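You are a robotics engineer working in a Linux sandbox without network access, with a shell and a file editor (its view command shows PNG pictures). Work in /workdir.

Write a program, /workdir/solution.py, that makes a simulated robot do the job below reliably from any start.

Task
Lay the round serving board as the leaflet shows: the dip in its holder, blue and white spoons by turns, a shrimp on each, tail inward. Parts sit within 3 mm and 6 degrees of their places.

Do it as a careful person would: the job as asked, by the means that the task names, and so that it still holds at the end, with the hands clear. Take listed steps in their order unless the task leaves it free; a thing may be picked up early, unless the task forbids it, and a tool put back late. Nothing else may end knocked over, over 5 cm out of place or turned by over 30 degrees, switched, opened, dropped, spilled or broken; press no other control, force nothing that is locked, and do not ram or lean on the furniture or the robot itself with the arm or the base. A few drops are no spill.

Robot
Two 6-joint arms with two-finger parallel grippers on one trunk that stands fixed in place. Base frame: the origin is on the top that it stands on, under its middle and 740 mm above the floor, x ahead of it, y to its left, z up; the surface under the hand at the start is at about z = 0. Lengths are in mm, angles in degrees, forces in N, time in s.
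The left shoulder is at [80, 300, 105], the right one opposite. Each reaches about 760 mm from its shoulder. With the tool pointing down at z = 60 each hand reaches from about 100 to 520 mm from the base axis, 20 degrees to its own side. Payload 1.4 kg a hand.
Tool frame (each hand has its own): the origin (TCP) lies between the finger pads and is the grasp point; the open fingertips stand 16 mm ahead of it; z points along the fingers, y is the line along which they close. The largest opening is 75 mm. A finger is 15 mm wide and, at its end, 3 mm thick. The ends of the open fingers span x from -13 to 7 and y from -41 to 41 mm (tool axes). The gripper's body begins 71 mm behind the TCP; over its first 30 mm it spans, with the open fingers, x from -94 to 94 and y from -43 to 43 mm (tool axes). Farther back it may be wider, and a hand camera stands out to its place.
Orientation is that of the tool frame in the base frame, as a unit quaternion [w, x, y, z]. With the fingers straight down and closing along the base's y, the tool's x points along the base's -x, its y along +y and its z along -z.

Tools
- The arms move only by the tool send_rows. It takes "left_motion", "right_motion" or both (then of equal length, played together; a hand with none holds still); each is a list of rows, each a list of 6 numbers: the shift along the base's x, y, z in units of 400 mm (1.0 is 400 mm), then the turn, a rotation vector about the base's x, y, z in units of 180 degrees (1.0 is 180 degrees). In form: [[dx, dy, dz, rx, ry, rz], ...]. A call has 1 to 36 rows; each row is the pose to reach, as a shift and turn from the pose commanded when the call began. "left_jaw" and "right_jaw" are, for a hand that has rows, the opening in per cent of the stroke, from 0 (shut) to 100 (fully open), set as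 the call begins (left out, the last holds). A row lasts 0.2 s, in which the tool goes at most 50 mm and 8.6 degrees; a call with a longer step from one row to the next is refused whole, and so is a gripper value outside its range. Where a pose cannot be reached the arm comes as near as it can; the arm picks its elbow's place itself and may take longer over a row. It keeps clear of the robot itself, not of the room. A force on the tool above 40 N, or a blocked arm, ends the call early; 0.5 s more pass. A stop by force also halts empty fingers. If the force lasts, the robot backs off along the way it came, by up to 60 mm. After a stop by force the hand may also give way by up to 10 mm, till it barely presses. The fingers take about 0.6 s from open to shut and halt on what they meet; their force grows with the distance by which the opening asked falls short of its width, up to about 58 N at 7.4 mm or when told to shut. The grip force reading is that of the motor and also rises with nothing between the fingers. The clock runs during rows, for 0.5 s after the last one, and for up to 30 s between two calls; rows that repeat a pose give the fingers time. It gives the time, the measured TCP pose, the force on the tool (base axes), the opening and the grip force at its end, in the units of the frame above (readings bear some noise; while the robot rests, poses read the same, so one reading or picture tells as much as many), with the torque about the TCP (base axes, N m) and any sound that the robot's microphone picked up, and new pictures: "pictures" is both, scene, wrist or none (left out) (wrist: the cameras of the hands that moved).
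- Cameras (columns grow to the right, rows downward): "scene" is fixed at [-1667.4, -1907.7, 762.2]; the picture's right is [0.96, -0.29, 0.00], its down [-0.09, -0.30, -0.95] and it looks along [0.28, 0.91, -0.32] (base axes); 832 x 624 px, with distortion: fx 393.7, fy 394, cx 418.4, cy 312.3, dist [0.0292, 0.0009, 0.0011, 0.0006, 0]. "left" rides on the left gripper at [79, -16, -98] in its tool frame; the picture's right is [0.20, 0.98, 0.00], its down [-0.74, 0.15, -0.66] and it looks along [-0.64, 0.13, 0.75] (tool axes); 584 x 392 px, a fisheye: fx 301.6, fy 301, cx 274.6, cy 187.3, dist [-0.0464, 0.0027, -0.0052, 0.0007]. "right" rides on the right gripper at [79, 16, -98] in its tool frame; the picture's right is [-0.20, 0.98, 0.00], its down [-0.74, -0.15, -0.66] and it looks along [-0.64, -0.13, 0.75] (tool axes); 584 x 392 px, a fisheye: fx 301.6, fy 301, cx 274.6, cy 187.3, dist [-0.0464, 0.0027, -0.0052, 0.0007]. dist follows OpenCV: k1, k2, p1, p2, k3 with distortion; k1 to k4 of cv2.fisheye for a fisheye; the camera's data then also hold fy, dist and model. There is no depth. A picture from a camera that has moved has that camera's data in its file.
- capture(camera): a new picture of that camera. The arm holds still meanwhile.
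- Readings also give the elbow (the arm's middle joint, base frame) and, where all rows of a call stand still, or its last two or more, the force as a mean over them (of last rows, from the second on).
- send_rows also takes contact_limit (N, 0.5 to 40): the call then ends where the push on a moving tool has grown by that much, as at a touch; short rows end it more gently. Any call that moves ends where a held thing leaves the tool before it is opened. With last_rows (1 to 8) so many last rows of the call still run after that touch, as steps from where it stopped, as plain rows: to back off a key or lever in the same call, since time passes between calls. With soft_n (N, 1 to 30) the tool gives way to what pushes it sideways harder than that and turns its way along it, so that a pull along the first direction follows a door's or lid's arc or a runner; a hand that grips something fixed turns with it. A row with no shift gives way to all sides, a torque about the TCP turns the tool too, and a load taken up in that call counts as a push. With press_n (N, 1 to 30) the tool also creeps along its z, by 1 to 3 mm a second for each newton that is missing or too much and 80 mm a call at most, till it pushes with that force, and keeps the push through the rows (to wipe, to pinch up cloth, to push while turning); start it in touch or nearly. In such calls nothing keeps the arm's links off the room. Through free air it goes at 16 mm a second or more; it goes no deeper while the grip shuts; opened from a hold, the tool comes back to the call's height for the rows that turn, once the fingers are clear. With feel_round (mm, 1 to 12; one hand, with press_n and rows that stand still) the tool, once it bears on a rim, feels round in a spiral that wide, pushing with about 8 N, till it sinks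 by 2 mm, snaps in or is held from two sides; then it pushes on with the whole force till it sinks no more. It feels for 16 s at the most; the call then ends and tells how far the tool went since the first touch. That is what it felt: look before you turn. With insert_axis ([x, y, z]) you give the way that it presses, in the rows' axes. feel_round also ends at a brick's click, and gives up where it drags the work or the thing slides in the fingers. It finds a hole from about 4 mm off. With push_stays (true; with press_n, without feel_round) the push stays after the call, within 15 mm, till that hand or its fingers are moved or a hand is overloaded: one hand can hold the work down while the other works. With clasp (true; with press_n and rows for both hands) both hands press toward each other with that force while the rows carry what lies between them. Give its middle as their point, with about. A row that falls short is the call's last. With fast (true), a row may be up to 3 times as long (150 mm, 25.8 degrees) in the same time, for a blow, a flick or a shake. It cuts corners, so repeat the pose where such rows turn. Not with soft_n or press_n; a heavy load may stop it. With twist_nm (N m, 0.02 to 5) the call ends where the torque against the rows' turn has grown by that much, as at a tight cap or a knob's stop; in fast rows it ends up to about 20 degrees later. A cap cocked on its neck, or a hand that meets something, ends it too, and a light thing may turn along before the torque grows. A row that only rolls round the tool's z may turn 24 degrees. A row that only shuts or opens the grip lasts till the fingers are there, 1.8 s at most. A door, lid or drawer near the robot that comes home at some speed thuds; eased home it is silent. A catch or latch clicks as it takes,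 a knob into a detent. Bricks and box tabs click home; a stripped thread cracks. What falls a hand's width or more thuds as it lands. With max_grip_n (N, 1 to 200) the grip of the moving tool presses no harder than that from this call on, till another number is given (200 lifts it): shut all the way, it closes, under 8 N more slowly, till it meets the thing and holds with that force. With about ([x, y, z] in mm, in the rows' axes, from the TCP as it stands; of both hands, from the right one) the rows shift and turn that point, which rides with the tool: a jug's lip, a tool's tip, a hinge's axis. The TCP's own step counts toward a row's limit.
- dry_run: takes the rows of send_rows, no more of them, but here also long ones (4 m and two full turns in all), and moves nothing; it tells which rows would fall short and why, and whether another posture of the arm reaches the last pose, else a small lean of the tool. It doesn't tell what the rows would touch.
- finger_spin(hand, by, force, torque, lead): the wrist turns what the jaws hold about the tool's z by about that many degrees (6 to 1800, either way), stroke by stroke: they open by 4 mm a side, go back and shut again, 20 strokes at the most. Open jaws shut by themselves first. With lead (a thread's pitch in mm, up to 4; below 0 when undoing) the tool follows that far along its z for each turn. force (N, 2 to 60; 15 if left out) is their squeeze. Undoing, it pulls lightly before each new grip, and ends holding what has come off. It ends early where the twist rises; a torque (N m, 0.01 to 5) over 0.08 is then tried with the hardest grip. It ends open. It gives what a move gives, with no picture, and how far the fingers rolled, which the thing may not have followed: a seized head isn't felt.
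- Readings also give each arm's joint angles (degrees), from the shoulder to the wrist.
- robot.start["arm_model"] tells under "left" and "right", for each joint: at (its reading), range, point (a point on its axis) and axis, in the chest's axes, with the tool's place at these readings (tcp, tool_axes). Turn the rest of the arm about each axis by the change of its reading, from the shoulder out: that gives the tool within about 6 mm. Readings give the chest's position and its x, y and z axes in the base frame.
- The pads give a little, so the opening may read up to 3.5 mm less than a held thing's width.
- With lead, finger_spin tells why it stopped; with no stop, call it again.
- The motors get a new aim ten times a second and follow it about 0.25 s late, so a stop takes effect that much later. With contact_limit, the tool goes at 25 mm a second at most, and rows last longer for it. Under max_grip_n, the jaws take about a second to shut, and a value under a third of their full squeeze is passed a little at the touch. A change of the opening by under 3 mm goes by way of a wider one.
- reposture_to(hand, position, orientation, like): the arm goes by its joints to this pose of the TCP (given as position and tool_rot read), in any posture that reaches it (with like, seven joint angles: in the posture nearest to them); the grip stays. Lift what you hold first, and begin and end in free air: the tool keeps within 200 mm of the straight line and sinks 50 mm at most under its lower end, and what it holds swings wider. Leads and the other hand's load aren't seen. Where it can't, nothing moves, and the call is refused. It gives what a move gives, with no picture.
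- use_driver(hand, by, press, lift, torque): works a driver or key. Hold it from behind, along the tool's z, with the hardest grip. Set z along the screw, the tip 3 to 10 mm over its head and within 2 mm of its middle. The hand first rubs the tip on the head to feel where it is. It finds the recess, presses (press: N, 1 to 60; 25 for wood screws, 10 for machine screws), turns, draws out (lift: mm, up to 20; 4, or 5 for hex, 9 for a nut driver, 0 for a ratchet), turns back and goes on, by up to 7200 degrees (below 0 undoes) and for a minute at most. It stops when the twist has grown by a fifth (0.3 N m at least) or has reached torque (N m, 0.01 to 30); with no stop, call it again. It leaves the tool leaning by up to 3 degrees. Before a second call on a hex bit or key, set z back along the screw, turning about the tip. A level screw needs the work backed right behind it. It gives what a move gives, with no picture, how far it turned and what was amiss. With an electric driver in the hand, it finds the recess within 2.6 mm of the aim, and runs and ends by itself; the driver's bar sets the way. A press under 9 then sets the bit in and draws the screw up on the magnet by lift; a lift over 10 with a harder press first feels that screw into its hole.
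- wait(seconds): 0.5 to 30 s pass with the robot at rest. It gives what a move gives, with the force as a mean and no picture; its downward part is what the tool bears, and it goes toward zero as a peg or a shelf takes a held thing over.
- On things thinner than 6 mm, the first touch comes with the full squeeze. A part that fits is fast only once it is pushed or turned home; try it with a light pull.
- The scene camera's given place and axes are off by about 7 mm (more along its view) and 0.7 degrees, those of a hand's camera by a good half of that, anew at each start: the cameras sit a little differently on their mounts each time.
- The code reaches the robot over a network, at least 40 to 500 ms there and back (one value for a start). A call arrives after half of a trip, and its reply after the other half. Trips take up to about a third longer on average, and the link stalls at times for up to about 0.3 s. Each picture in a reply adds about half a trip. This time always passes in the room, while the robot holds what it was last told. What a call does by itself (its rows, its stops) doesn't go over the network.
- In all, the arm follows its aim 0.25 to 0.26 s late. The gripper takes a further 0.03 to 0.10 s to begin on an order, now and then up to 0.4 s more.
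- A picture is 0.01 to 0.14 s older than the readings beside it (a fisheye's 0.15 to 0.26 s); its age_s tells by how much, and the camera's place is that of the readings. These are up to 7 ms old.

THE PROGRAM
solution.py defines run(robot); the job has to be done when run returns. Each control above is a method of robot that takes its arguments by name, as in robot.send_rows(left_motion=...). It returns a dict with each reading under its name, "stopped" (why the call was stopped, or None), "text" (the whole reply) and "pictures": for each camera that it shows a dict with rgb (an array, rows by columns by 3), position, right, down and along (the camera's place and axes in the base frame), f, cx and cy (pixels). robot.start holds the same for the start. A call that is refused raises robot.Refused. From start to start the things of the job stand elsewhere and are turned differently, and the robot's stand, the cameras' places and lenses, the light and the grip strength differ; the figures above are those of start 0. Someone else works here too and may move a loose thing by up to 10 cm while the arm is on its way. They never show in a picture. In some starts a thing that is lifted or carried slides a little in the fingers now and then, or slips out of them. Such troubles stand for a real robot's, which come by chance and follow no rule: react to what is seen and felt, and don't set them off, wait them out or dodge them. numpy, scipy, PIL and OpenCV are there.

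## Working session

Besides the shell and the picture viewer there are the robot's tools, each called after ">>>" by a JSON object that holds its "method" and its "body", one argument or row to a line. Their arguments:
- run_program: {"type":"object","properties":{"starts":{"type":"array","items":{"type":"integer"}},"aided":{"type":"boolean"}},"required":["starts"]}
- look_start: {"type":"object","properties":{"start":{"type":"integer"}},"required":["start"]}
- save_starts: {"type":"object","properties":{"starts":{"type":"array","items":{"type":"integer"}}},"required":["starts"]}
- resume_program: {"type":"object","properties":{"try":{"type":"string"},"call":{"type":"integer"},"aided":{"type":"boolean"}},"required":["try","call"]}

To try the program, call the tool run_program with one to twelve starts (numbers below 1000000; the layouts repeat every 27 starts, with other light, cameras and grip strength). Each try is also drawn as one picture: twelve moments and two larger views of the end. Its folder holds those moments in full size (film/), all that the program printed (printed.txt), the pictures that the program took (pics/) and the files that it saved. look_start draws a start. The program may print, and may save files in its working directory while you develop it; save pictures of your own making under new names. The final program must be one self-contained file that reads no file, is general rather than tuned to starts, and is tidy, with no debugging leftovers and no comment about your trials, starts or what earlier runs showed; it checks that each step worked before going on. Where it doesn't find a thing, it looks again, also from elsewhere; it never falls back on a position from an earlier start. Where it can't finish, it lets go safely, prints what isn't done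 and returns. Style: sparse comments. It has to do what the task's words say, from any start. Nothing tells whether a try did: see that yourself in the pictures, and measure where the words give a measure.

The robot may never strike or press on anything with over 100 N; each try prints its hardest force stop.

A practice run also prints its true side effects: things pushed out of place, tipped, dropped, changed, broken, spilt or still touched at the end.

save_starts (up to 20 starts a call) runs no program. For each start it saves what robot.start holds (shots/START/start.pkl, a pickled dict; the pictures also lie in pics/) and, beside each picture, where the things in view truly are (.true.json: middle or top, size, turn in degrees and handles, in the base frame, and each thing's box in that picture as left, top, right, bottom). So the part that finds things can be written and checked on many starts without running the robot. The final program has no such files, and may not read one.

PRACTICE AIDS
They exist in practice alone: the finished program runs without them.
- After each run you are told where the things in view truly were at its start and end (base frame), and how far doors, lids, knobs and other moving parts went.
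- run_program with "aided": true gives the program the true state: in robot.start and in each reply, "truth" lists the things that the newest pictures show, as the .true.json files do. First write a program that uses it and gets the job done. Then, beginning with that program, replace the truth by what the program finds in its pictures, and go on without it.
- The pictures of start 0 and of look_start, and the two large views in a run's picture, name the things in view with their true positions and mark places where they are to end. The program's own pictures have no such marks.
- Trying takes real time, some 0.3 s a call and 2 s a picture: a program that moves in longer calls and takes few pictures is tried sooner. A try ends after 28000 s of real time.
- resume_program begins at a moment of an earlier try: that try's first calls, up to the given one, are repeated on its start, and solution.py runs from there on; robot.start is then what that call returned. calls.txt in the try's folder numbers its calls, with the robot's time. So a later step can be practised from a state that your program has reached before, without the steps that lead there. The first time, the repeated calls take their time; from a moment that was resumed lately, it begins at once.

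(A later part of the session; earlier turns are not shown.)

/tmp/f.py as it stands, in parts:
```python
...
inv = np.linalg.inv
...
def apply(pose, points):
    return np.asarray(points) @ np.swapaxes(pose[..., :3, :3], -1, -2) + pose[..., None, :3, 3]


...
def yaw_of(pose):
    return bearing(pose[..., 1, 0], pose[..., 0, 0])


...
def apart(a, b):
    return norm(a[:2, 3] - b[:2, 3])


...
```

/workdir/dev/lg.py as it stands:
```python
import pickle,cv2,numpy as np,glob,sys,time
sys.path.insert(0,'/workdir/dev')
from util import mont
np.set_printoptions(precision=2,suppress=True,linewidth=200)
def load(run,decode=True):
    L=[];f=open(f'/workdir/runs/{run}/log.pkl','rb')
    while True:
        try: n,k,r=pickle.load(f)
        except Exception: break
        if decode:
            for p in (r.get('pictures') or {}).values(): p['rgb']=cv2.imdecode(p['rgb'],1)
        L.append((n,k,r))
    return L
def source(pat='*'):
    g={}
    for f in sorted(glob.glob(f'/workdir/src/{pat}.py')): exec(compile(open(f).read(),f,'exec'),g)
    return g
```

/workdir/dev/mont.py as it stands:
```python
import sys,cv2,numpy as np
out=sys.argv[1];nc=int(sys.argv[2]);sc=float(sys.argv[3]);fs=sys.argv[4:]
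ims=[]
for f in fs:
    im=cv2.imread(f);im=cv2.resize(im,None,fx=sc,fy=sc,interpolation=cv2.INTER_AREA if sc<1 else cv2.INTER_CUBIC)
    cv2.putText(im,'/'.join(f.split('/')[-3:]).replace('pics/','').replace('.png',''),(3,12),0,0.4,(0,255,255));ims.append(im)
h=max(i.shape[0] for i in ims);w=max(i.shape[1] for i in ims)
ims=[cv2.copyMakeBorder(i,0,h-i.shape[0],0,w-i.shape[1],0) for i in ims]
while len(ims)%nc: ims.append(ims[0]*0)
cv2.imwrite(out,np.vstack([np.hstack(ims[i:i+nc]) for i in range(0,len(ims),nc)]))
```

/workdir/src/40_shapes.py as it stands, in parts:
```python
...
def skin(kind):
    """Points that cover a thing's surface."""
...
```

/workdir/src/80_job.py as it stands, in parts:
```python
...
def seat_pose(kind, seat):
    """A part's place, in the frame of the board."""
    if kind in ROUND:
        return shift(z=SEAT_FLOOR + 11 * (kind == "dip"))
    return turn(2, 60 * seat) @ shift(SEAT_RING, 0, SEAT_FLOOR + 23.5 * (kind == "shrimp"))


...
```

>>> {"method": "run_program", "body": {
  "starts": [2997,2998,3000,3005,3007,3009,3013,3015,3016,3018,3022,3023]
}}

```text
start 2997: the program ran to its end; ended at 951 s after 461 calls; force stops 0; side effects: none; picture: runs/045_start2997/film.png
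truly, at the start (base frame, mm): round serving board middle [237.0, -57.0, 12.0], turned -82.0 degrees; blue tasting spoon middle [164.0, 173.0, 17.0], turned 151.0 degrees; baked kataifi shrimp middle [216.0, -312.0, 18.0], turned -82.0 degrees; white tasting spoon middle [185.0, 345.0, 17.0], turned -95.0 degrees; baked kataifi shrimp middle [223.0, -408.0, 18.0], turned -91.0 degrees; blue tasting spoon middle [293.0, 178.0, 17.0], turned 81.0 degrees; baked kataifi shrimp middle [324.0, -337.0, 18.0], turned -175.0 degrees; white tasting spoon middle [275.0, 347.0, 17.0], turned 74.0 degrees; baked kataifi shrimp middle [305.0, -608.0, 14.0], turned 46.0 degrees; blue tasting spoon middle [370.0, 199.0, 17.0], turned 94.0 degrees; baked kataifi shrimp middle [463.0, -434.0, 14.0], turned 117.0 degrees; white tasting spoon middle [474.0, 331.0, 17.0], turned 179.0 degrees; baked kataifi shrimp middle [339.0, -402.0, 18.0], turned -90.0 degrees; copper dip holder middle [445.0, 160.0, 14.0], turned -90.0 degrees; pepper dip cup middle [436.0, -187.0, 21.0], turned -168.0 degrees; aluminium oven tray middle [278.0, -358.0, 6.0], turned -87.0 degrees
truly, at the end (base frame, mm): round serving board middle [237.0, -57.0, 12.0], turned -82.0 degrees; blue tasting spoon middle [254.0, -180.0, 34.0], turned -83.0 degrees; baked kataifi shrimp middle [169.0, -109.0, 41.0], turned -142.0 degrees; white tasting spoon middle [139.0, -132.0, 34.0], turned -142.0 degrees; baked kataifi shrimp middle [158.0, -26.0, 41.0], turned 158.0 degrees; blue tasting spoon middle [122.0, -11.0, 34.0], turned 158.0 degrees; baked kataifi shrimp middle [248.0, -140.0, 41.0], turned -82.0 degrees; white tasting spoon middle [350.0, -102.0, 34.0], turned -22.0 degrees; baked kataifi shrimp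 middle [225.0, 26.0, 41.0], turned 98.0 degrees; blue tasting spoon middle [334.0, 19.0, 34.0], turned 38.0 degrees; baked kataifi shrimp middle [316.0, -88.0, 41.0], turned -22.0 degrees; white tasting spoon middle [220.0, 65.0, 34.0], turned 97.0 degrees; baked kataifi shrimp middle [304.0, -5.0, 41.0], turned 37.0 degrees; copper dip holder middle [236.0, -56.0, 31.0], turned -141.0 degrees; pepper dip cup middle [236.0, -55.0, 49.0], turned 79.0 degrees; domed brass lid middle [240.0, 650.0, 12.0], turned -90.0 degrees

start 2998: the program ran to its end; ended at 914 s after 447 calls; force stops 0; side effects: none; picture: runs/045_start2998/film.png
truly, at the start (base frame, mm): round serving board middle [262.0, -100.0, 12.0], turned -6.0 degrees; blue tasting spoon middle [117.0, 174.0, 17.0], turned 92.0 degrees; baked kataifi shrimp middle [226.0, -346.0, 18.0], turned -85.0 degrees; white tasting spoon middle [226.0, 345.0, 17.0], turned -85.0 degrees; baked kataifi shrimp middle [114.0, -429.0, 14.0], turned -100.0 degrees; blue tasting spoon middle [248.0, 120.0, 17.0], turned 146.0 degrees; baked kataifi shrimp middle [286.0, -346.0, 18.0], turned -96.0 degrees; white tasting spoon middle [301.0, 356.0, 17.0], turned 92.0 degrees; baked kataifi shrimp middle [331.0, -557.0, 14.0], turned 32.0 degrees; blue tasting spoon middle [363.0, 172.0, 17.0], turned 92.0 degrees; baked kataifi shrimp middle [422.0, -424.0, 15.0], turned -158.0 degrees; white tasting spoon middle [488.0, 325.0, 17.0], turned 70.0 degrees; baked kataifi shrimp middle [318.0, -459.0, 18.0], turned 41.0 degrees; copper dip holder middle [449.0, 196.0, 14.0], turned -83.0 degrees; pepper dip cup middle [456.0, -331.0, 21.0], turned -35.0 degrees; aluminium oven tray middle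 [285.0, -395.0, 6.0], turned -90.0 degrees
truly, at the end (base frame, mm): round serving board middle [262.0, -100.0, 12.0], turned -6.0 degrees; blue tasting spoon middle [384.0, -114.0, 34.0], turned -6.0 degrees; baked kataifi shrimp middle [213.0, -169.0, 41.0], turned -127.0 degrees; white tasting spoon middle [140.0, -86.0, 34.0], turned 174.0 degrees; baked kataifi shrimp middle [179.0, -91.0, 41.0], turned 174.0 degrees; blue tasting spoon middle [190.0, -201.0, 34.0], turned -126.0 degrees; baked kataifi shrimp middle [227.0, -23.0, 41.0], turned 114.0 degrees; white tasting spoon middle [335.0, -1.0, 34.0], turned 54.0 degrees; blue tasting spoon middle [213.0, 13.0, 34.0], turned 114.0 degrees; baked kataifi shrimp middle [297.0, -177.0, 41.0], turned -66.0 degrees; white tasting spoon middle [312.0, -212.0, 34.0], turned -66.0 degrees; baked kataifi shrimp middle [345.0, -109.0, 41.0], turned -6.0 degrees; copper dip holder middle [262.0, -100.0, 31.0], turned 90.0 degrees; pepper dip cup middle [262.0, -100.0, 49.0], turned 154.0 degrees; domed brass lid middle [240.0, 650.0, 12.0], turned -90.0 degrees; spacer sleeve middle [125.0, -830.0, 31.0], turned -90.0 degrees

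start 3000: the program ran to its end; ended at 993 s after 473 calls; force stops 0; side effects: none; picture: runs/045_start3000/film.png
truly, at the start (base frame, mm): round serving board middle [288.0, 236.0, 12.0], turned -95.0 degrees; blue tasting spoon middle [167.0, 519.0, 17.0], turned -105.0 degrees; baked kataifi shrimp middle [123.0, -50.0, 18.0], turned 12.0 degrees; white tasting spoon middle [162.0, 739.0, 17.0], turned 25.0 degrees; baked kataifi shrimp middle [162.0, -158.0, 18.0], turned 50.0 degrees; blue tasting spoon middle [263.0, 462.0, 17.0], turned 86.0 degrees; baked kataifi shrimp middle [239.0, -12.0, 18.0], turned -10.0 degrees; white tasting spoon middle [249.0, 600.0, 17.0], turned 88.0 degrees; baked kataifi shrimp middle [229.0, -121.0, 18.0], turned -62.0 degrees; blue tasting spoon middle [417.0, 478.0, 17.0], turned 113.0 degrees; baked kataifi shrimp middle [397.0, -77.0, 14.0], turned 123.0 degrees; white tasting spoon middle [343.0, 638.0, 17.0], turned -86.0 degrees; baked kataifi shrimp middle [505.0, -87.0, 14.0], turned 80.0 degrees; copper dip holder middle [579.0, 513.0, 14.0], turned -26.0 degrees; pepper dip cup middle [430.0, 50.0, 21.0], turned 1.0 degrees; leaflet middle [599.0, 230.0, 133.0], turned -90.0 degrees
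truly, at the end (base frame, mm): round serving board middle [288.0, 236.0, 12.0], turned -95.0 degrees; blue tasting spoon middle [187.0, 306.0, 34.0], turned 145.0 degrees; baked kataifi shrimp middle [218.0, 284.0, 41.0], turned 145.0 degrees; white tasting spoon middle [389.0, 167.0, 34.0], turned -35.0 degrees; baked kataifi shrimp middle [296.0, 321.0, 41.0], turned 85.0 degrees; blue tasting spoon middle [278.0, 113.0, 34.0], turned -95.0 degrees; baked kataifi shrimp middle [358.0, 188.0, 41.0], turned -35.0 degrees; white tasting spoon middle [299.0, 359.0, 34.0], turned 85.0 degrees; baked kataifi shrimp middle [364.0, 274.0, 41.0], turned 24.0 degrees; blue tasting spoon middle [400.0, 290.0, 34.0], turned 25.0 degrees; baked kataifi shrimp middle [282.0, 152.0, 41.0], turned -95.0 degrees; white tasting spoon middle [176.0, 183.0, 34.0], turned -154.0 degrees; baked kataifi shrimp middle [211.0, 199.0, 41.0], turned -154.0 degrees; copper dip holder middle [288.0, 236.0, 31.0], turned -77.0 degrees; pepper dip cup middle [288.0, 237.0, 49.0], turned -109.0 degrees; spacer sleeve middle [85.0, -585.0, 31.0], turned -90.0 degrees

start 3005: the program ran to its end; ended at 989 s after 508 calls; force stops 0; side effects: none; picture: runs/045_start3005/film.png
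truly, at the start (base frame, mm): round serving board middle [335.0, -357.0, 12.0], turned 87.0 degrees; blue tasting spoon middle [186.0, -59.0, 17.0], turned 91.0 degrees; baked kataifi shrimp middle [10.0, -501.0, 14.0], turned 62.0 degrees; white tasting spoon middle [123.0, 86.0, 17.0], turned 64.0 degrees; baked kataifi shrimp middle [58.0, -725.0, 14.0], turned 81.0 degrees; blue tasting spoon middle [297.0, -100.0, 17.0], turned 85.0 degrees; baked kataifi shrimp middle [256.0, -644.0, 18.0], turned 69.0 degrees; white tasting spoon middle [301.0, 62.0, 17.0], turned 83.0 degrees; baked kataifi shrimp middle [284.0, -742.0, 18.0], turned -87.0 degrees; blue tasting spoon middle [368.0, -112.0, 17.0], turned 90.0 degrees; baked kataifi shrimp middle [343.0, -646.0, 18.0], turned -88.0 degrees; white tasting spoon middle [489.0, 50.0, 17.0], turned -164.0 degrees; baked kataifi shrimp middle [344.0, -742.0, 18.0], turned -93.0 degrees; copper dip holder middle [448.0, -156.0, 14.0], turned 105.0 degrees; pepper dip cup middle [479.0, -658.0, 21.0], turned 123.0 degrees; brass crank middle [367.0, 338.0, 17.0], turned -78.0 degrees
truly, at the end (base frame, mm): round serving board middle [335.0, -357.0, 12.0], turned 87.0 degrees; blue tasting spoon middle [225.0, -413.0, 34.0], turned -153.0 degrees; baked kataifi shrimp middle [264.0, -311.0, 41.0], turned 147.0 degrees; white tasting spoon middle [328.0, -480.0, 34.0], turned -93.0 degrees; baked kataifi shrimp middle [339.0, -272.0, 41.0], turned 87.0 degrees; blue tasting spoon middle [341.0, -233.0, 34.0], turned 87.0 degrees; baked kataifi shrimp middle [258.0, -396.0, 41.0], turned -153.0 degrees; white tasting spoon middle [445.0, -301.0, 34.0], turned 27.0 degrees; baked kataifi shrimp middle [410.0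, -319.0, 41.0], turned 27.0 degrees; blue tasting spoon middle [440.0, -426.0, 34.0], turned -33.0 degrees; baked kataifi shrimp middle [332.0, -441.0, 41.0], turned -93.0 degrees; white tasting spoon middle [231.0, -289.0, 34.0], turned 147.0 degrees; baked kataifi shrimp middle [406.0, -403.0, 41.0], turned -32.0 degrees; copper dip holder middle [335.0, -357.0, 31.0], turned -80.0 degrees; pepper dip cup middle [335.0, -357.0, 49.0], turned 28.0 degrees; flanged mill foot middle [290.0, 610.0, 26.0], turned -90.0 degrees

start 3007: the program ran to its end; ended at 1271 s after 595 calls; force stops 0; side effects: none; picture: runs/045_start3007/film.png
truly, at the start (base frame, mm): round serving board middle [292.0, 20.0, 12.0], turned 60.0 degrees; blue tasting spoon middle [202.0, 303.0, 17.0], turned 82.0 degrees; baked kataifi shrimp middle [211.0, -239.0, 18.0], turned -86.0 degrees; white tasting spoon middle [181.0, 539.0, 17.0], turned 164.0 degrees; baked kataifi shrimp middle [212.0, -335.0, 18.0], turned -95.0 degrees; blue tasting spoon middle [281.0, 305.0, 17.0], turned 94.0 degrees; baked kataifi shrimp middle [285.0, -230.0, 18.0], turned -124.0 degrees; white tasting spoon middle [302.0, 451.0, 17.0], turned 83.0 degrees; baked kataifi shrimp middle [268.0, -336.0, 18.0], turned -88.0 degrees; blue tasting spoon middle [361.0, 302.0, 17.0], turned 93.0 degrees; baked kataifi shrimp middle [428.0, -304.0, 14.0], turned 87.0 degrees; white tasting spoon middle [423.0, 478.0, 17.0], turned -6.0 degrees; baked kataifi shrimp middle [411.0, -431.0, 14.0], turned -15.0 degrees; copper dip holder middle [493.0, 347.0, 14.0], turned -66.0 degrees; pepper dip cup middle [531.0, -249.0, 21.0], turned 74.0 degrees; aluminium oven tray middle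 [270.0, -288.0, 6.0], turned -91.0 degrees
truly, at the end (base frame, mm): round serving board middle [292.0, 20.0, 12.0], turned 60.0 degrees; blue tasting spoon middle [230.0, -88.0, 34.0], turned -120.0 degrees; baked kataifi shrimp middle [208.0, 20.0, 41.0], turned -180.0 degrees; white tasting spoon middle [168.0, 19.0, 34.0], turned -178.0 degrees; baked kataifi shrimp middle [248.0, 92.0, 41.0], turned 121.0 degrees; blue tasting spoon middle [229.0, 127.0, 34.0], turned 120.0 degrees; baked kataifi shrimp middle [250.0, -54.0, 41.0], turned -121.0 degrees; white tasting spoon middle [354.0, 126.0, 34.0], turned 60.0 degrees; baked kataifi shrimp middle [335.0, -53.0, 41.0], turned -60.0 degrees; blue tasting spoon middle [416.0, 21.0, 34.0], turned 1.0 degrees; baked kataifi shrimp middle [377.0, 21.0, 41.0], turned 0.0 degrees; white tasting spoon middle [354.0, -87.0, 34.0], turned -59.0 degrees; baked kataifi shrimp middle [333.0, 92.0, 41.0], turned 59.0 degrees; copper dip holder middle [292.0, 20.0, 31.0], turned -111.0 degrees; pepper dip cup middle [292.0, 20.0, 49.0], turned -18.0 degrees; spacer sleeve middle [125.0, -730.0, 31.0], turned -90.0 degrees

start 3009: the program ran to its end; ended at 1003 s after 489 calls; force stops 0; side effects: none; picture: runs/045_start3009/film.png
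truly, at the start (base frame, mm): round serving board middle [260.0, 34.0, 12.0], turned 20.0 degrees; blue tasting spoon middle [210.0, 286.0, 17.0], turned 93.0 degrees; baked kataifi shrimp middle [143.0, -218.0, 14.0], turned 113.0 degrees; white tasting spoon middle [190.0, 479.0, 17.0], turned -2.0 degrees; baked kataifi shrimp middle [228.0, -342.0, 18.0], turned -94.0 degrees; blue tasting spoon middle [300.0, 295.0, 17.0], turned 76.0 degrees; baked kataifi shrimp middle [247.0, -223.0, 18.0], turned -2.0 degrees; white tasting spoon middle [309.0, 485.0, 17.0], turned 93.0 degrees; baked kataifi shrimp middle [292.0, -338.0, 18.0], turned 50.0 degrees; blue tasting spoon middle [377.0, 335.0, 17.0], turned 90.0 degrees; baked kataifi shrimp middle [343.0, -246.0, 18.0], turned -88.0 degrees; white tasting spoon middle [450.0, 486.0, 17.0], turned -2.0 degrees; baked kataifi shrimp middle [418.0, -193.0, 14.0], turned -102.0 degrees; copper dip holder middle [489.0, 340.0, 14.0], turned -83.0 degrees; pepper dip cup middle [554.0, -282.0, 21.0], turned 56.0 degrees; aluminium oven tray middle [285.0, -295.0, 6.0], turned -90.0 degrees
truly, at the end (base frame, mm): round serving board middle [260.0, 34.0, 12.0], turned 19.0 degrees; blue tasting spoon middle [143.0, -8.0, 34.0], turned -162.0 degrees; baked kataifi shrimp middle [275.0, 117.0, 41.0], turned 79.0 degrees; white tasting spoon middle [167.0, 113.0, 34.0], turned 140.0 degrees; baked kataifi shrimp middle [181.0, 5.0, 41.0], turned -161.0 degrees; blue tasting spoon middle [282.0, 155.0, 34.0], turned 80.0 degrees; baked kataifi shrimp middle [340.0, 61.0, 41.0], turned 19.0 degrees; white tasting spoon middle [239.0, -88.0, 34.0], turned -101.0 degrees; baked kataifi shrimp middle [196.0,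 88.0, 41.0], turned 139.0 degrees; blue tasting spoon middle [355.0, -46.0, 34.0], turned -40.0 degrees; baked kataifi shrimp middle [245.0, -50.0, 41.0], turned -100.0 degrees; white tasting spoon middle [378.0, 74.0, 34.0], turned 20.0 degrees; baked kataifi shrimp middle [325.0, -21.0, 41.0], turned -41.0 degrees; copper dip holder middle [260.0, 33.0, 31.0], turned -143.0 degrees; pepper dip cup middle [259.0, 32.0, 49.0], turned 120.0 degrees; spacer sleeve middle [125.0, -730.0, 31.0], turned -90.0 degrees

start 3013: the program ran to its end; ended at 1220 s after 526 calls; force stops 0; side effects: none; picture: runs/045_start3013/film.png
truly, at the start (base frame, mm): round serving board middle [313.0, 189.0, 12.0], turned -96.0 degrees; blue tasting spoon middle [127.0, 452.0, 17.0], turned -90.0 degrees; baked kataifi shrimp middle [230.0, -74.0, 18.0], turned -92.0 degrees; white tasting spoon middle [105.0, 667.0, 17.0], turned -179.0 degrees; baked kataifi shrimp middle [214.0, -165.0, 18.0], turned 58.0 degrees; blue tasting spoon middle [220.0, 441.0, 17.0], turned 81.0 degrees; baked kataifi shrimp middle [322.0, -103.0, 18.0], turned -15.0 degrees; white tasting spoon middle [262.0, 655.0, 17.0], turned 62.0 degrees; baked kataifi shrimp middle [276.0, -176.0, 18.0], turned -94.0 degrees; blue tasting spoon middle [414.0, 525.0, 17.0], turned 82.0 degrees; baked kataifi shrimp middle [412.0, -30.0, 14.0], turned -43.0 degrees; white tasting spoon middle [419.0, 724.0, 17.0], turned 130.0 degrees; baked kataifi shrimp middle [486.0, -178.0, 14.0], turned -126.0 degrees; copper dip holder middle [546.0, 549.0, 14.0], turned 46.0 degrees; pepper dip cup middle [101.0, -41.0, 21.0], turned -93.0 degrees; aluminium oven tray middle [283.0, -129.0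, 6.0], turned -97.0 degrees
truly, at the end (base frame, mm): round serving board middle [313.0, 189.0, 12.0], turned -96.0 degrees; blue tasting spoon middle [200.0, 139.0, 34.0], turned -156.0 degrees; baked kataifi shrimp middle [321.0, 273.0, 41.0], turned 83.0 degrees; white tasting spoon middle [212.0, 262.0, 34.0], turned 144.0 degrees; baked kataifi shrimp middle [244.0, 239.0, 41.0], turned 144.0 degrees; blue tasting spoon middle [325.0, 311.0, 34.0], turned 85.0 degrees; baked kataifi shrimp middle [389.0, 223.0, 41.0], turned 24.0 degrees; white tasting spoon middle [299.0, 67.0, 34.0], turned -97.0 degrees; baked kataifi shrimp middle [236.0, 155.0, 41.0], turned -156.0 degrees; blue tasting spoon middle [413.0, 117.0, 34.0], turned -36.0 degrees; baked kataifi shrimp middle [382.0, 139.0, 41.0], turned -37.0 degrees; white tasting spoon middle [427.0, 239.0, 34.0], turned 24.0 degrees; baked kataifi shrimp middle [303.0, 105.0, 41.0], turned -96.0 degrees; copper dip holder middle [312.0, 189.0, 31.0], turned -20.0 degrees; pepper dip cup middle [313.0, 189.0, 49.0], turned -26.0 degrees; spacer sleeve middle [85.0, -585.0, 31.0], turned -90.0 degrees

start 3015: the program ran to its end; ended at 1324 s after 581 calls; force stops 0; side effects: none; picture: runs/045_start3015/film.png
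truly, at the start (base frame, mm): round serving board middle [266.0, 271.0, 12.0], turned -178.0 degrees; blue tasting spoon middle [166.0, 543.0, 17.0], turned 91.0 degrees; baked kataifi shrimp middle [282.0, -116.0, 18.0], turned 46.0 degrees; white tasting spoon middle [49.0, 654.0, 17.0], turned -1.0 degrees; baked kataifi shrimp middle [92.0, -104.0, 14.0], turned 90.0 degrees; blue tasting spoon middle [275.0, 498.0, 17.0], turned 68.0 degrees; baked kataifi shrimp middle [287.0, 95.0, 14.0], turned -5.0 degrees; white tasting spoon middle [250.0, 647.0, 17.0], turned 76.0 degrees; baked kataifi shrimp middle [384.0, -181.0, 18.0], turned -72.0 degrees; blue tasting spoon middle [366.0, 485.0, 17.0], turned 93.0 degrees; baked kataifi shrimp middle [422.0, -103.0, 18.0], turned -169.0 degrees; white tasting spoon middle [403.0, 660.0, 17.0], turned -104.0 degrees; baked kataifi shrimp middle [441.0, -165.0, 18.0], turned -78.0 degrees; copper dip holder middle [528.0, 553.0, 14.0], turned -149.0 degrees; pepper dip cup middle [434.0, 79.0, 21.0], turned 173.0 degrees; aluminium oven tray middle [372.0, -136.0, 6.0], turned -75.0 degrees
truly, at the end (base frame, mm): round serving board middle [300.0, 269.0, 12.0], turned -177.0 degrees; blue tasting spoon middle [367.0, 165.0, 34.0], turned -57.0 degrees; baked kataifi shrimp middle [337.0, 345.0, 41.0], turned 63.0 degrees; white tasting spoon middle [244.0, 160.0, 34.0], turned -116.0 degrees; baked kataifi shrimp middle [214.0, 264.0, 41.0], turned -177.0 degrees; blue tasting spoon middle [175.0, 262.0, 34.0], turned -177.0 degrees; baked kataifi shrimp middle [384.0, 274.0, 41.0], turned 3.0 degrees; white tasting spoon middle [422.0, 276.0, 34.0], turned 3.0 degrees; baked kataifi shrimp middle [262.0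, 194.0, 41.0], turned -117.0 degrees; blue tasting spoon middle [355.0, 379.0, 34.0], turned 63.0 degrees; baked kataifi shrimp middle [254.0, 340.0, 41.0], turned 123.0 degrees; white tasting spoon middle [233.0, 373.0, 34.0], turned 122.0 degrees; baked kataifi shrimp middle [345.0, 198.0, 41.0], turned -58.0 degrees; copper dip holder middle [300.0, 269.0, 31.0], turned -25.0 degrees; pepper dip cup middle [301.0, 269.0, 49.0], turned 55.0 degrees; spacer sleeve middle [85.0, -585.0, 31.0], turned -90.0 degrees

start 3016: the program ran to its end; ended at 1121 s after 598 calls; force stops 0; side effects: none; picture: runs/045_start3016/film.png
truly, at the start (base frame, mm): round serving board middle [278.0, -343.0, 12.0], turned 10.0 degrees; blue tasting spoon middle [144.0, -87.0, 17.0], turned -142.0 degrees; baked kataifi shrimp middle [56.0, -521.0, 14.0], turned 94.0 degrees; white tasting spoon middle [199.0, 84.0, 17.0], turned -120.0 degrees; baked kataifi shrimp middle [33.0, -757.0, 14.0], turned -144.0 degrees; blue tasting spoon middle [291.0, -108.0, 17.0], turned 81.0 degrees; baked kataifi shrimp middle [247.0, -574.0, 18.0], turned 99.0 degrees; white tasting spoon middle [292.0, 41.0, 17.0], turned 92.0 degrees; baked kataifi shrimp middle [244.0, -661.0, 18.0], turned -48.0 degrees; blue tasting spoon middle [372.0, -90.0, 17.0], turned 82.0 degrees; baked kataifi shrimp middle [352.0, -585.0, 18.0], turned -89.0 degrees; white tasting spoon middle [425.0, 71.0, 17.0], turned 143.0 degrees; baked kataifi shrimp middle [351.0, -681.0, 18.0], turned -94.0 degrees; copper dip holder middle [511.0, -50.0, 14.0], turned -6.0 degrees; pepper dip cup middle [488.0, -688.0, 21.0], turned 71.0 degrees; brass crank middle [367.0, 338.0, 17.0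], turned -78.0 degrees
truly, at the end (base frame, mm): round serving board middle [291.0, -343.0, 12.0], turned 11.0 degrees; blue tasting spoon middle [170.0, -367.0, 34.0], turned -169.0 degrees; baked kataifi shrimp middle [208.0, -359.0, 41.0], turned -169.0 degrees; white tasting spoon middle [251.0, -461.0, 34.0], turned -107.0 degrees; baked kataifi shrimp middle [235.0, -278.0, 41.0], turned 130.0 degrees; blue tasting spoon middle [373.0, -437.0, 34.0], turned -49.0 degrees; baked kataifi shrimp middle [375.0, -328.0, 41.0], turned 11.0 degrees; white tasting spoon middle [414.0, -320.0, 34.0], turned 11.0 degrees; baked kataifi shrimp middle [263.0, -422.0, 41.0], turned -109.0 degrees; blue tasting spoon middle [331.0, -227.0, 34.0], turned 70.0 degrees; baked kataifi shrimp middle [347.0, -407.0, 41.0], turned -50.0 degrees; white tasting spoon middle [210.0, -248.0, 34.0], turned 130.0 degrees; baked kataifi shrimp middle [319.0, -263.0, 41.0], turned 70.0 degrees; copper dip holder middle [292.0, -344.0, 31.0], turned 80.0 degrees; pepper dip cup middle [293.0, -344.0, 49.0], turned 97.0 degrees; flanged mill foot middle [290.0, 610.0, 26.0], turned -90.0 degrees

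start 3018: the program ran to its end; ended at 1211 s after 553 calls; force stops 0; side effects: none; picture: runs/045_start3018/film.png
truly, at the start (base frame, mm): round serving board middle [347.0, 242.0, 12.0], turned 1.0 degrees; blue tasting spoon middle [43.0, 450.0, 17.0], turned 159.0 degrees; baked kataifi shrimp middle [143.0, 27.0, 18.0], turned -92.0 degrees; white tasting spoon middle [50.0, 606.0, 17.0], turned 60.0 degrees; baked kataifi shrimp middle [140.0, -78.0, 18.0], turned -86.0 degrees; blue tasting spoon middle [267.0, 499.0, 17.0], turned 97.0 degrees; baked kataifi shrimp middle [225.0, 1.0, 18.0], turned -19.0 degrees; white tasting spoon middle [210.0, 651.0, 17.0], turned -122.0 degrees; baked kataifi shrimp middle [206.0, -160.0, 14.0], turned -66.0 degrees; blue tasting spoon middle [374.0, 467.0, 17.0], turned 96.0 degrees; baked kataifi shrimp middle [448.0, -42.0, 14.0], turned -84.0 degrees; white tasting spoon middle [464.0, 659.0, 17.0], turned -55.0 degrees; baked kataifi shrimp middle [356.0, -231.0, 14.0], turned -106.0 degrees; copper dip holder middle [451.0, 531.0, 14.0], turned 89.0 degrees; pepper dip cup middle [361.0, 28.0, 21.0], turned -96.0 degrees; domed brass lid middle [240.0, 950.0, 12.0], turned -90.0 degrees
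truly, at the end (base frame, mm): round serving board middle [347.0, 242.0, 12.0], turned 1.0 degrees; blue tasting spoon middle [286.0, 135.0, 34.0], turned -119.0 degrees; baked kataifi shrimp middle [303.0, 315.0, 41.0], turned 120.0 degrees; white tasting spoon middle [411.0, 136.0, 34.0], turned -60.0 degrees; baked kataifi shrimp middle [387.0, 316.0, 41.0], turned 60.0 degrees; blue tasting spoon middle [284.0, 348.0, 34.0], turned 120.0 degrees; baked kataifi shrimp middle [306.0, 169.0, 41.0], turned -120.0 degrees; white tasting spoon middle [223.0, 240.0, 34.0], turned -180.0 degrees; baked kataifi shrimp middle [431.0, 244.0, 42.0], turned 0.0 degrees; blue tasting spoon middle [469.0, 244.0, 35.0], turned 1.0 degrees; baked kataifi shrimp middle [391.0, 171.0, 41.0], turned -58.0 degrees; white tasting spoon middle [408.0, 350.0, 34.0], turned 61.0 degrees; baked kataifi shrimp middle [262.0, 241.0, 41.0], turned -180.0 degrees; copper dip holder middle [346.0, 242.0, 31.0], turned 46.0 degrees; pepper dip cup middle [347.0, 242.0, 49.0], turned -66.0 degrees; spacer sleeve middle [85.0, -585.0, 31.0], turned -90.0 degrees

start 3022: the program ran to its end; ended at 1149 s after 564 calls; force stops 0; side effects: none; picture: runs/045_start3022/film.png
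truly, at the start (base frame, mm): round serving board middle [275.0, 249.0, 12.0], turned 178.0 degrees; blue tasting spoon middle [103.0, 480.0, 17.0], turned 109.0 degrees; baked kataifi shrimp middle [122.0, -100.0, 14.0], turned -125.0 degrees; white tasting spoon middle [112.0, 624.0, 17.0], turned 35.0 degrees; baked kataifi shrimp middle [188.0, -164.0, 18.0], turned -92.0 degrees; blue tasting spoon middle [219.0, 493.0, 17.0], turned -126.0 degrees; baked kataifi shrimp middle [243.0, -66.0, 18.0], turned -94.0 degrees; white tasting spoon middle [284.0, 675.0, 17.0], turned 101.0 degrees; baked kataifi shrimp middle [244.0, -162.0, 18.0], turned -85.0 degrees; blue tasting spoon middle [329.0, 501.0, 17.0], turned 82.0 degrees; baked kataifi shrimp middle [442.0, 29.0, 14.0], turned -25.0 degrees; white tasting spoon middle [495.0, 650.0, 17.0], turned 115.0 degrees; baked kataifi shrimp middle [303.0, -160.0, 18.0], turned -91.0 degrees; copper dip holder middle [448.0, 501.0, 14.0], turned -164.0 degrees; pepper dip cup middle [409.0, -86.0, 21.0], turned -23.0 degrees; leaflet middle [607.0, 196.0, 133.0], turned -90.0 degrees
truly, at the end (base frame, mm): round serving board middle [309.0, 246.0, 12.0], turned 179.0 degrees; blue tasting spoon middle [245.0, 140.0, 34.0], turned -121.0 degrees; baked kataifi shrimp middle [268.0, 321.0, 41.0], turned 118.0 degrees; white tasting spoon middle [369.0, 138.0, 34.0], turned -61.0 degrees; baked kataifi shrimp middle [351.0, 318.0, 41.0], turned 58.0 degrees; blue tasting spoon middle [249.0, 354.0, 34.0], turned 118.0 degrees; baked kataifi shrimp middle [266.0, 174.0, 41.0], turned -122.0 degrees; white tasting spoon middle [372.0, 351.0, 34.0], turned 59.0 degrees; baked kataifi shrimp middle [349.0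, 173.0, 41.0], turned -62.0 degrees; blue tasting spoon middle [434.0, 244.0, 34.0], turned -1.0 degrees; baked kataifi shrimp middle [394.0, 245.0, 41.0], turned -2.0 degrees; white tasting spoon middle [186.0, 248.0, 34.0], turned 179.0 degrees; baked kataifi shrimp middle [225.0, 248.0, 41.0], turned 179.0 degrees; copper dip holder middle [309.0, 246.0, 31.0], turned -43.0 degrees; pepper dip cup middle [310.0, 246.0, 49.0], turned -116.0 degrees; spacer sleeve middle [85.0, -585.0, 31.0], turned -90.0 degrees

start 3023: the program ran to its end; ended at 1137 s after 568 calls; force stops 0; side effects: none; picture: runs/045_start3023/film.png
truly, at the start (base frame, mm): round serving board middle [327.0, 239.0, 12.0], turned -98.0 degrees; blue tasting spoon middle [107.0, 481.0, 17.0], turned 84.0 degrees; baked kataifi shrimp middle [160.0, -1.0, 18.0], turned -89.0 degrees; white tasting spoon middle [103.0, 632.0, 17.0], turned 5.0 degrees; baked kataifi shrimp middle [136.0, -107.0, 18.0], turned -62.0 degrees; blue tasting spoon middle [282.0, 486.0, 17.0], turned 67.0 degrees; baked kataifi shrimp middle [221.0, -6.0, 18.0], turned -100.0 degrees; white tasting spoon middle [248.0, 649.0, 17.0], turned 91.0 degrees; baked kataifi shrimp middle [323.0, -274.0, 14.0], turned 20.0 degrees; blue tasting spoon middle [471.0, 530.0, 17.0], turned 63.0 degrees; baked kataifi shrimp middle [277.0, -10.0, 18.0], turned -92.0 degrees; white tasting spoon middle [499.0, 682.0, 17.0], turned -40.0 degrees; baked kataifi shrimp middle [471.0, -194.0, 14.0], turned 138.0 degrees; copper dip holder middle [582.0, 508.0, 14.0], turned 107.0 degrees; pepper dip cup middle [375.0, -36.0, 21.0], turned -151.0 degrees; aluminium oven tray middle [216.0, -54.0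, 6.0], turned -94.0 degrees
truly, at the end (base frame, mm): round serving board middle [327.0, 239.0, 12.0], turned -98.0 degrees; blue tasting spoon middle [212.0, 193.0, 34.0], turned -157.0 degrees; baked kataifi shrimp middle [248.0, 208.0, 41.0], turned -158.0 degrees; white tasting spoon middle [228.0, 315.0, 34.0], turned 142.0 degrees; baked kataifi shrimp middle [405.0, 272.0, 41.0], turned 22.0 degrees; blue tasting spoon middle [343.0, 362.0, 34.0], turned 82.0 degrees; baked kataifi shrimp middle [338.0, 323.0, 41.0], turned 82.0 degrees; white tasting spoon middle [311.0, 117.0, 34.0], turned -98.0 degrees; baked kataifi shrimp middle [258.0, 292.0, 41.0], turned 142.0 degrees; blue tasting spoon middle [424.0, 164.0, 34.0], turned -37.0 degrees; baked kataifi shrimp middle [393.0, 188.0, 41.0], turned -38.0 degrees; white tasting spoon middle [442.0, 286.0, 34.0], turned 22.0 degrees; baked kataifi shrimp middle [318.0, 155.0, 41.0], turned -98.0 degrees; copper dip holder middle [326.0, 239.0, 31.0], turned 39.0 degrees; pepper dip cup middle [327.0, 239.0, 49.0], turned 21.0 degrees; spacer sleeve middle [85.0, -585.0, 31.0], turned -90.0 degrees
```

```bash
cd /workdir; for d in runs/045_*; do echo "== $d: $(grep reposture $d/calls.txt | tr '\n' ';')"; cat $d/printed.txt | cut -c1-300; done; cd dev; python ev.py - <<'E'
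2997: B 237 -57 12 -82; b 254 -180 34 -83; s 169 -109 41 -142; w 139 -132 34 -142; s 158 -26 41 158; b 122 -11 34 158; s 248 -140 41 -82; w 350 -102 34 -22; s 225 26 41 98; b 334 19 34 38; s 316 -88 41 -22; w 220 65 34 97; s 304 -5 41 37; h 236 -56 31 0; d 236 -55 49 0
2998: B 262 -100 12 -6; b 384 -114 34 -6; s 213 -169 41 -127; w 140 -86 34 174; s 179 -91 41 174; b 190 -201 34 -126; s 227 -23 41 114; w 335 -1 34 54; b 213 13 34 114; s 297 -177 41 -66; w 312 -212 34 -66; s 345 -109 41 -6; h 262 -100 31 0; d 262 -100 49 0
3000: B 288 236 12 -95; b 187 306 34 145; s 218 284 41 145; w 389 167 34 -35; s 296 321 41 85; b 278 113 34 -95; s 358 188 41 -35; w 299 359 34 85; s 364 274 41 24; b 400 290 34 25; s 282 152 41 -95; w 176 183 34 -154; s 211 199 41 -154; h 288 236 31 0; d 288 237 49 0
3005: B 335 -357 12 87; b 225 -413 34 -153; s 264 -311 41 147; w 328 -480 34 -93; s 339 -272 41 87; b 341 -233 34 87; s 258 -396 41 -153; w 445 -301 34 27; s 410 -319 41 27; b 440 -426 34 -33; s 332 -441 41 -93; w 231 -289 34 147; s 406 -403 41 -32; h 335 -357 31 0; d 335 -357 49 0
3007: B 292 20 12 60; b 230 -88 34 -120; s 208 20 41 -180; w 168 19 34 -178; s 248 92 41 121; b 229 127 34 120; s 250 -54 41 -121; w 354 126 34 60; s 335 -53 41 -60; b 416 21 34 1; s 377 21 41 0; w 354 -87 34 -59; s 333 92 41 59; h 292 20 31 0; d 292 20 49 0
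3009: B 260 34 12 19; b 143 -8 34 -162; s 275 117 41 79; w 167 113 34 140; s 181 5 41 -161; b 282 155 34 80; s 340 61 41 19; w 239 -88 34 -101; s 196 88 41 139; b 355 -46 34 -40; s 245 -50 41 -100; w 378 74 34 20; s 325 -21 41 -41; h 260 33 31 0; d 259 32 49 0
3013: B 313 189 12 -96; b 200 139 34 -156; s 321 273 41 83; w 212 262 34 144; s 244 239 41 144; b 325 311 34 85; s 389 223 41 24; w 299 67 34 -97; s 236 155 41 -156; b 413 117 34 -36; s 382 139 41 -37; w 427 239 34 24; s 303 105 41 -96; h 312 189 31 0; d 313 189 49 0
3015: B 300 269 12 -177; b 367 165 34 -57; s 337 345 41 63; w 244 160 34 -116; s 214 264 41 -177; b 175 262 34 -177; s 384 274 41 3; w 422 276 34 3; s 262 194 41 -117; b 355 379 34 63; s 254 340 41 123; w 233 373 34 122; s 345 198 41 -58; h 300 269 31 0; d 301 269 49 0
3016: B 291 -343 12 11; b 170 -367 34 -169; s 208 -359 41 -169; w 251 -461 34 -107; s 235 -278 41 130; b 373 -437 34 -49; s 375 -328 41 11; w 414 -320 34 11; s 263 -422 41 -109; b 331 -227 34 70; s 347 -407 41 -50; w 210 -248 34 130; s 319 -263 41 70; h 292 -344 31 0; d 293 -344 49 0
3018: B 347 242 12 1; b 286 135 34 -119; s 303 315 41 120; w 411 136 34 -60; s 387 316 41 60; b 284 348 34 120; s 306 169 41 -120; w 223 240 34 -180; s 431 244 42 0; b 469 244 35 1; s 391 171 41 -58; w 408 350 34 61; s 262 241 41 -180; h 346 242 31 0; d 347 242 49 0
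3022: B 309 246 12 179; b 245 140 34 -121; s 268 321 41 118; w 369 138 34 -61; s 351 318 41 58; b 249 354 34 118; s 266 174 41 -122; w 372 351 34 59; s 349 173 41 -62; b 434 244 34 -1; s 394 245 41 -2; w 186 248 34 179; s 225 248 41 179; h 309 246 31 0; d 310 246 49 0
3023: B 327 239 12 -98; b 212 193 34 -157; s 248 208 41 -158; w 228 315 34 142; s 405 272 41 22; b 343 362 34 82; s 338 323 41 82; w 311 117 34 -98; s 258 292 41 142; b 424 164 34 -37; s 393 188 41 -38; w 442 286 34 22; s 318 155 41 -98; h 326 239 31 0; d 327 239 49 0
E
cd ..; python dev/mont.py /tmp/m2.png 4 0.75 $(for s in 2998 3018; do ls runs/045_start$s/pics/*.png | tail -4; done); grep -n "trouble" solution.py
```

```text
== runs/045_start2997: 
== runs/045_start2998: 
== runs/045_start3000: 
== runs/045_start3005: 
== runs/045_start3007: 314 627.8 s reposture_to;
== runs/045_start3009: 150 349.4 s reposture_to;457 935.8 s reposture_to;
== runs/045_start3013: 
== runs/045_start3015: 
== runs/045_start3016: 316 602.1 s reposture_to;
== runs/045_start3018: 
== runs/045_start3022: 
== runs/045_start3023: 281 585.2 s reposture_to;
2997 n=14 alt worst 2.2 mm 1 deg | b0:0.7/1 b2:0.3/0 b4:0.6/0 d0:2.2/0 h0:1.4/0 s0:1.0/0 s1:0.9/0 s2:0.4/1 s3:0.7/0 s4:0.9/0 s5:1.4/0 w1:2.0/0 w3:0.4/1 w5:1.2/0
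2998 n=13 alt worst 1.4 mm 1 deg | b0:1.4/0 b2:1.2/0 b4:1.2/0 d0:0.0/0 h0:0.0/0 s0:1.1/0 s2:0.7/0 s3:1.1/0 s4:0.9/1 s5:0.7/0 w1:1.0/0 w3:1.4/0 w5:0.9/0
3000 n=14 alt worst 2.4 mm 1 deg | b0:0.8/0 b2:1.8/0 b4:0.9/0 d0:1.0/0 h0:0.0/0 s0:1.4/0 s1:0.9/0 s2:2.4/1 s3:1.0/0 s4:0.9/0 s5:1.4/1 w1:1.8/0 w3:0.2/0 w5:0.8/1
3005 n=14 alt worst 2.2 mm 1 deg | b0:0.8/0 b2:0.1/0 b4:2.2/0 d0:0.0/0 h0:0.0/0 s0:0.7/0 s1:0.1/0 s2:1.8/0 s3:1.5/0 s4:0.1/1 s5:0.5/0 w1:0.9/0 w3:0.6/0 w5:0.1/0
3007 n=14 alt worst 2.1 mm 2 deg | b1:1.3/0 b3:1.1/0 b5:1.1/1 d0:0.0/0 h0:0.0/0 s0:1.7/1 s1:2.1/1 s2:0.5/0 s3:0.9/1 s4:0.8/0 s5:1.1/0 w0:1.0/0 w2:1.1/2 w4:0.3/1
3009 n=14 alt worst 2.7 mm 1 deg | b1:1.6/1 b3:1.8/1 b5:2.1/1 d0:2.2/0 h0:1.0/0 s0:0.5/0 s1:1.1/0 s2:1.5/0 s3:1.7/0 s4:1.5/1 s5:1.3/0 w0:1.2/1 w2:2.0/1 w4:2.7/0
3013 n=14 alt worst 1.4 mm 1 deg | b1:0.6/0 b3:1.2/1 b5:0.3/0 d0:0.0/0 h0:1.0/0 s0:1.2/0 s1:0.7/1 s2:1.3/0 s3:0.8/1 s4:0.7/0 s5:0.4/0 w0:1.4/1 w2:1.2/0 w4:1.2/0
3015 n=14 alt worst 1.8 mm 1 deg | b0:1.8/0 b2:0.5/0 b4:1.1/0 d0:1.0/0 h0:0.0/0 s0:1.7/0 s1:0.5/0 s2:1.0/1 s3:0.7/0 s4:1.5/0 s5:0.1/0 w1:1.0/1 w3:1.4/0 w5:0.5/1
3016 n=14 alt worst 2.2 mm 2 deg | b1:0.8/1 b3:0.5/0 b5:1.3/0 d0:2.2/0 h0:1.4/0 s0:1.5/0 s1:0.5/1 s2:1.4/1 s3:0.1/0 s4:1.0/0 s5:0.6/1 w0:1.9/0 w2:1.8/1 w4:1.2/2
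3018 n=14 alt worst 1.8 mm 1 deg | b0:1.8/0 b2:0.6/1 b4:1.5/0 d0:0.0/0 h0:1.0/0 s0:1.2/1 s1:1.0/1 s2:0.7/1 s3:0.7/1 s4:0.9/1 s5:1.5/1 w1:1.1/0 w3:0.5/1 w5:0.4/1
3022 n=14 alt worst 1.6 mm 1 deg | b1:0.4/0 b3:1.5/0 b5:0.1/1 d0:1.0/0 h0:0.0/0 s0:0.7/0 s1:0.7/1 s2:1.3/1 s3:0.7/1 s4:1.6/1 s5:1.1/1 w0:0.5/0 w2:0.1/0 w4:1.1/0
3023 n=14 alt worst 2.8 mm 1 deg | b1:1.1/1 b3:1.4/0 b5:0.6/1 d0:0.0/0 h0:1.0/0 s0:2.8/0 s1:1.2/0 s2:1.4/0 s3:0.8/0 s4:2.6/0 s5:0.9/0 w0:1.2/0 w2:0.9/0 w4:1.7/0
2011:            except self.mishaps as trouble:
2013:                if self.posture is not None and not isinstance(trouble, Astray):
2035:    except job.mishaps as trouble:
2036:        print(f"Stopped: {trouble}.")
```

View /tmp/m2.png

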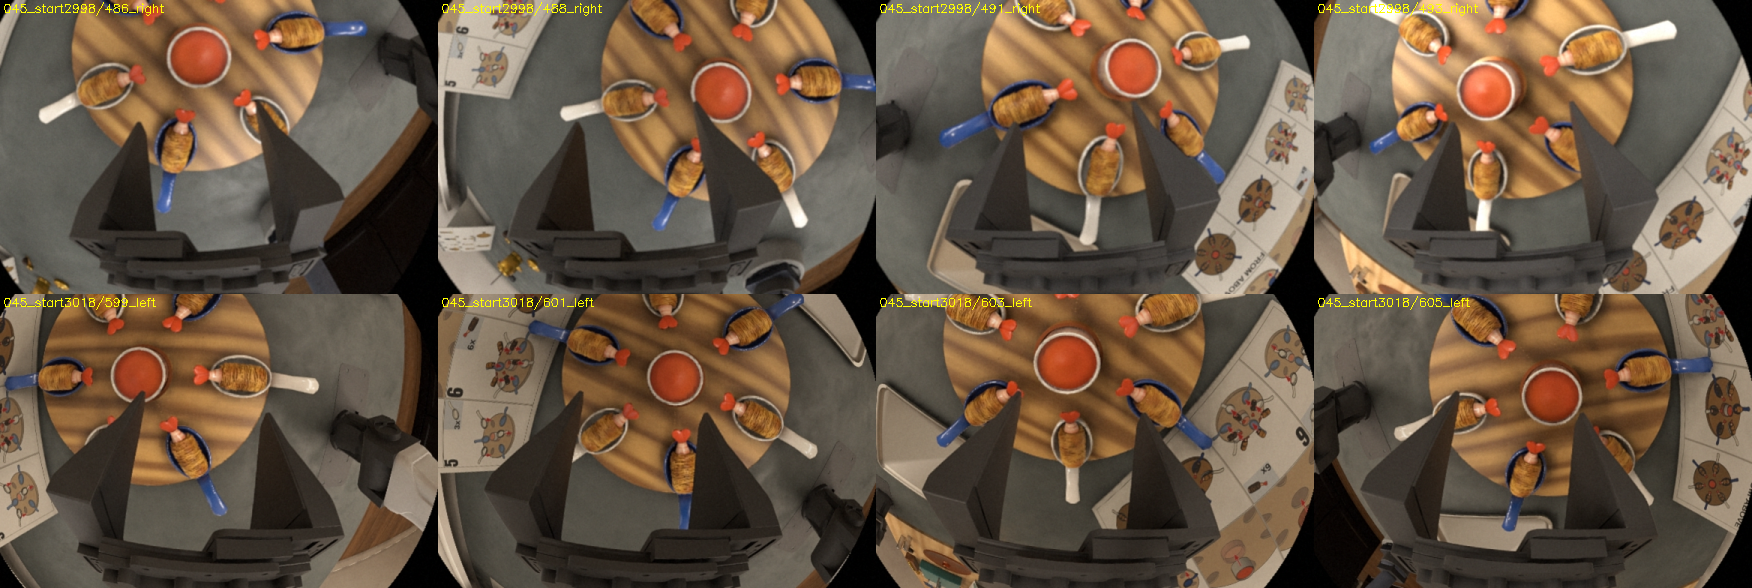

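```bash
cd /workdir/dev; cat near.py; cat > rq.py <<'E'
from sv import *
for no in range(27):
    P,B,L,bare,clutter,C=pickle.load(open(f'scenes/{no}.pkl','rb'))
    L=min([l[1] for l in L],key=lambda l:apart(l,B))
    p=apply(inv(L)@B@seat_pose('blue spoon',np.arange(6)),skin('blue spoon')).reshape(-1,3);p=p[abs(p[:,1])<210]
    print(no,B[:2,3].round(),L[:2,3],round(yaw_of(L)),'gap %.0f'%(p[:,2]*139/265-p[:,0]).min())
E
python rq.py
```

```text
"""crops of the pictures that show a place best: near.py RUN x y first last"""
import json,glob,sys,cv2,numpy as np
run=sys.argv[1];P=np.array([float(sys.argv[2]),float(sys.argv[3]),12]);a,b=map(int,sys.argv[4:6]);C=[]
for f in glob.glob(f'/workdir/runs/{run}/pics/*t.json'):
    n=int(f.split('/')[-1].split('_')[0]);d=json.load(open(f))
    if not a<=n<=b: continue
    v=np.array([d[k] for k in('right','down','along')])@(P-d['position']);t=np.arctan2(np.hypot(*v[:2]),v[2]);px=v[:2]/np.hypot(*v[:2])*t*d['f']+(d['cx'],d['cy'])
    if 80<px[0]<480 and 50<px[1]<200: C.append((np.linalg.norm(v),n,f,px))
C=sorted(C)[:6];print([(round(c[0]),c[1]) for c in C])
im=[cv2.warpAffine(cv2.imread(f[:-4]+'png'),np.array([[1.6,0,160-1.6*p[0]],[0,1.6,120-1.6*p[1]]]),(320,240),flags=2) for _,n,f,p in C]
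cv2.imwrite('/workdir/view/m.png',np.vstack([np.hstack(im[:3]),np.hstack(im[3:])]))
0 [236. -58.] [508.  16.] -3 gap 119
1 [ 254. -102.] [496. -56.] 0 gap 85
2 [ 319. -366.] [ 504. -368.] -6 gap 38
3 [294. 236.] [512. 236.] 0 gap 76
4 [ 274. -380.] [ 460. -376.] 0 gap 46
5 [296. 229.] [496. 260.] 0 gap 56
6 [ 339. -267.] [ 528. -292.] 1 gap 40
7 [ 273. -375.] [ 508. -428.] 2 gap 96
8 [ 325. -362.] [ 504. -284.] 0 gap 39
9 [278. -73.] [500. -68.] 0 gap 83
10 [282.  19.] [496.  32.] 1 gap 56
11 [ 273. -362.] [ 516. -372.] 0 gap 102
12 [247.  34.] [496.   0.] 0 gap 101
13 [269. 130.] [464. 148.] -4 gap 36
14 [ 320. -255.] [ 512. -284.] 2 gap 50
15 [ 300. -367.] [ 516. -304.] -2 gap 78
16 [317. 186.] [516. 192.] -1 gap 57
17 [326. -65.] [488. -68.] 0 gap 5
18 [260. 270.] [496. 260.] -2 gap 79
19 [ 282. -342.] [ 528. -352.] 0 gap 91
20 [289. 221.] [504. 288.] 2 gap 76
21 [348. 242.] [508. 244.] 0 gap 2
22 [ 312. -411.] [ 496. -408.] 0 gap 46
23 [310. 208.] [500. 272.] 0 gap 41
24 [307. 251.] [504. 240.] -2 gap 55
25 [264. 248.] [504. 200.] 0 gap 82
26 [324. 235.] [496. 128.] -1 gap 29
```

```bash
cd /workdir; python - <<'E'
import json,glob,cv2,numpy as np
rows=[]
for s,c in ((3007,314),(3009,150),(3009,457),(3016,316),(3023,281)):
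    d=f'runs/045_start{s}'
    fs=sorted(glob.glob(d+'/pics/*t.json'));n=np.array([int(f.split('/')[-1][:3]) for f in fs]);z=np.array([json.load(open(f))['position'][2] for f in fs])
    N=len(open(d+'/calls.txt').readlines());guess=c+14+(n[-1]-N-12)*(c-45)/(N-45)
    k=[i for i in range(1,len(n)-1) if abs(n[i]-guess)<28 and z[i]>190 and z[i+1]>190]
    k=k[0] if k else int(np.argmin(abs(n-guess)))
    print(s,c,round(guess),[(int(a),round(b)) for a,b in zip(n[k-5:k+7],z[k-5:k+7])])
    r=[]
    for i in (k-2,k-1,k,k+1,k+2):
        im=cv2.resize(cv2.imread(fs[i][:-4]+'png'),None,fx=.55,fy=.55,interpolation=cv2.INTER_AREA);cv2.putText(im,f'{s}/{n[i]}',(4,14),0,.45,(0,255,255));r.append(im)
    rows.append(np.hstack(r))
cv2.imwrite('/tmp/m.png',np.vstack(rows))
E
```

```text
3007 314 349 [(323, 130), (325, 130), (327, 130), (329, 122), (334, 184), (336, 235), (338, 238), (340, 251), (342, 264), (346, 198), (348, 159), (350, 134)]
3009 150 173 [(171, 213), (174, 190), (176, 152), (178, 128), (180, 128), (186, 247), (188, 231), (190, 252), (192, 236), (195, 222), (197, 237), (199, 199)]
3009 457 507 [(476, 168), (478, 143), (480, 141), (482, 141), (485, 141), (487, 201), (489, 236), (491, 180), (493, 176), (495, 174), (497, 175), (501, 233)]
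3016 316 349 [(330, 149), (332, 147), (334, 140), (336, 138), (338, 137), (342, 197), (344, 190), (346, 152), (348, 128), (350, 128), (352, 125), (355, 123)]
3023 281 313 [(287, 179), (290, 209), (292, 157), (294, 155), (296, 149), (301, 207), (304, 218), (306, 168), (308, 179), (310, 150), (312, 150), (314, 151)]
```

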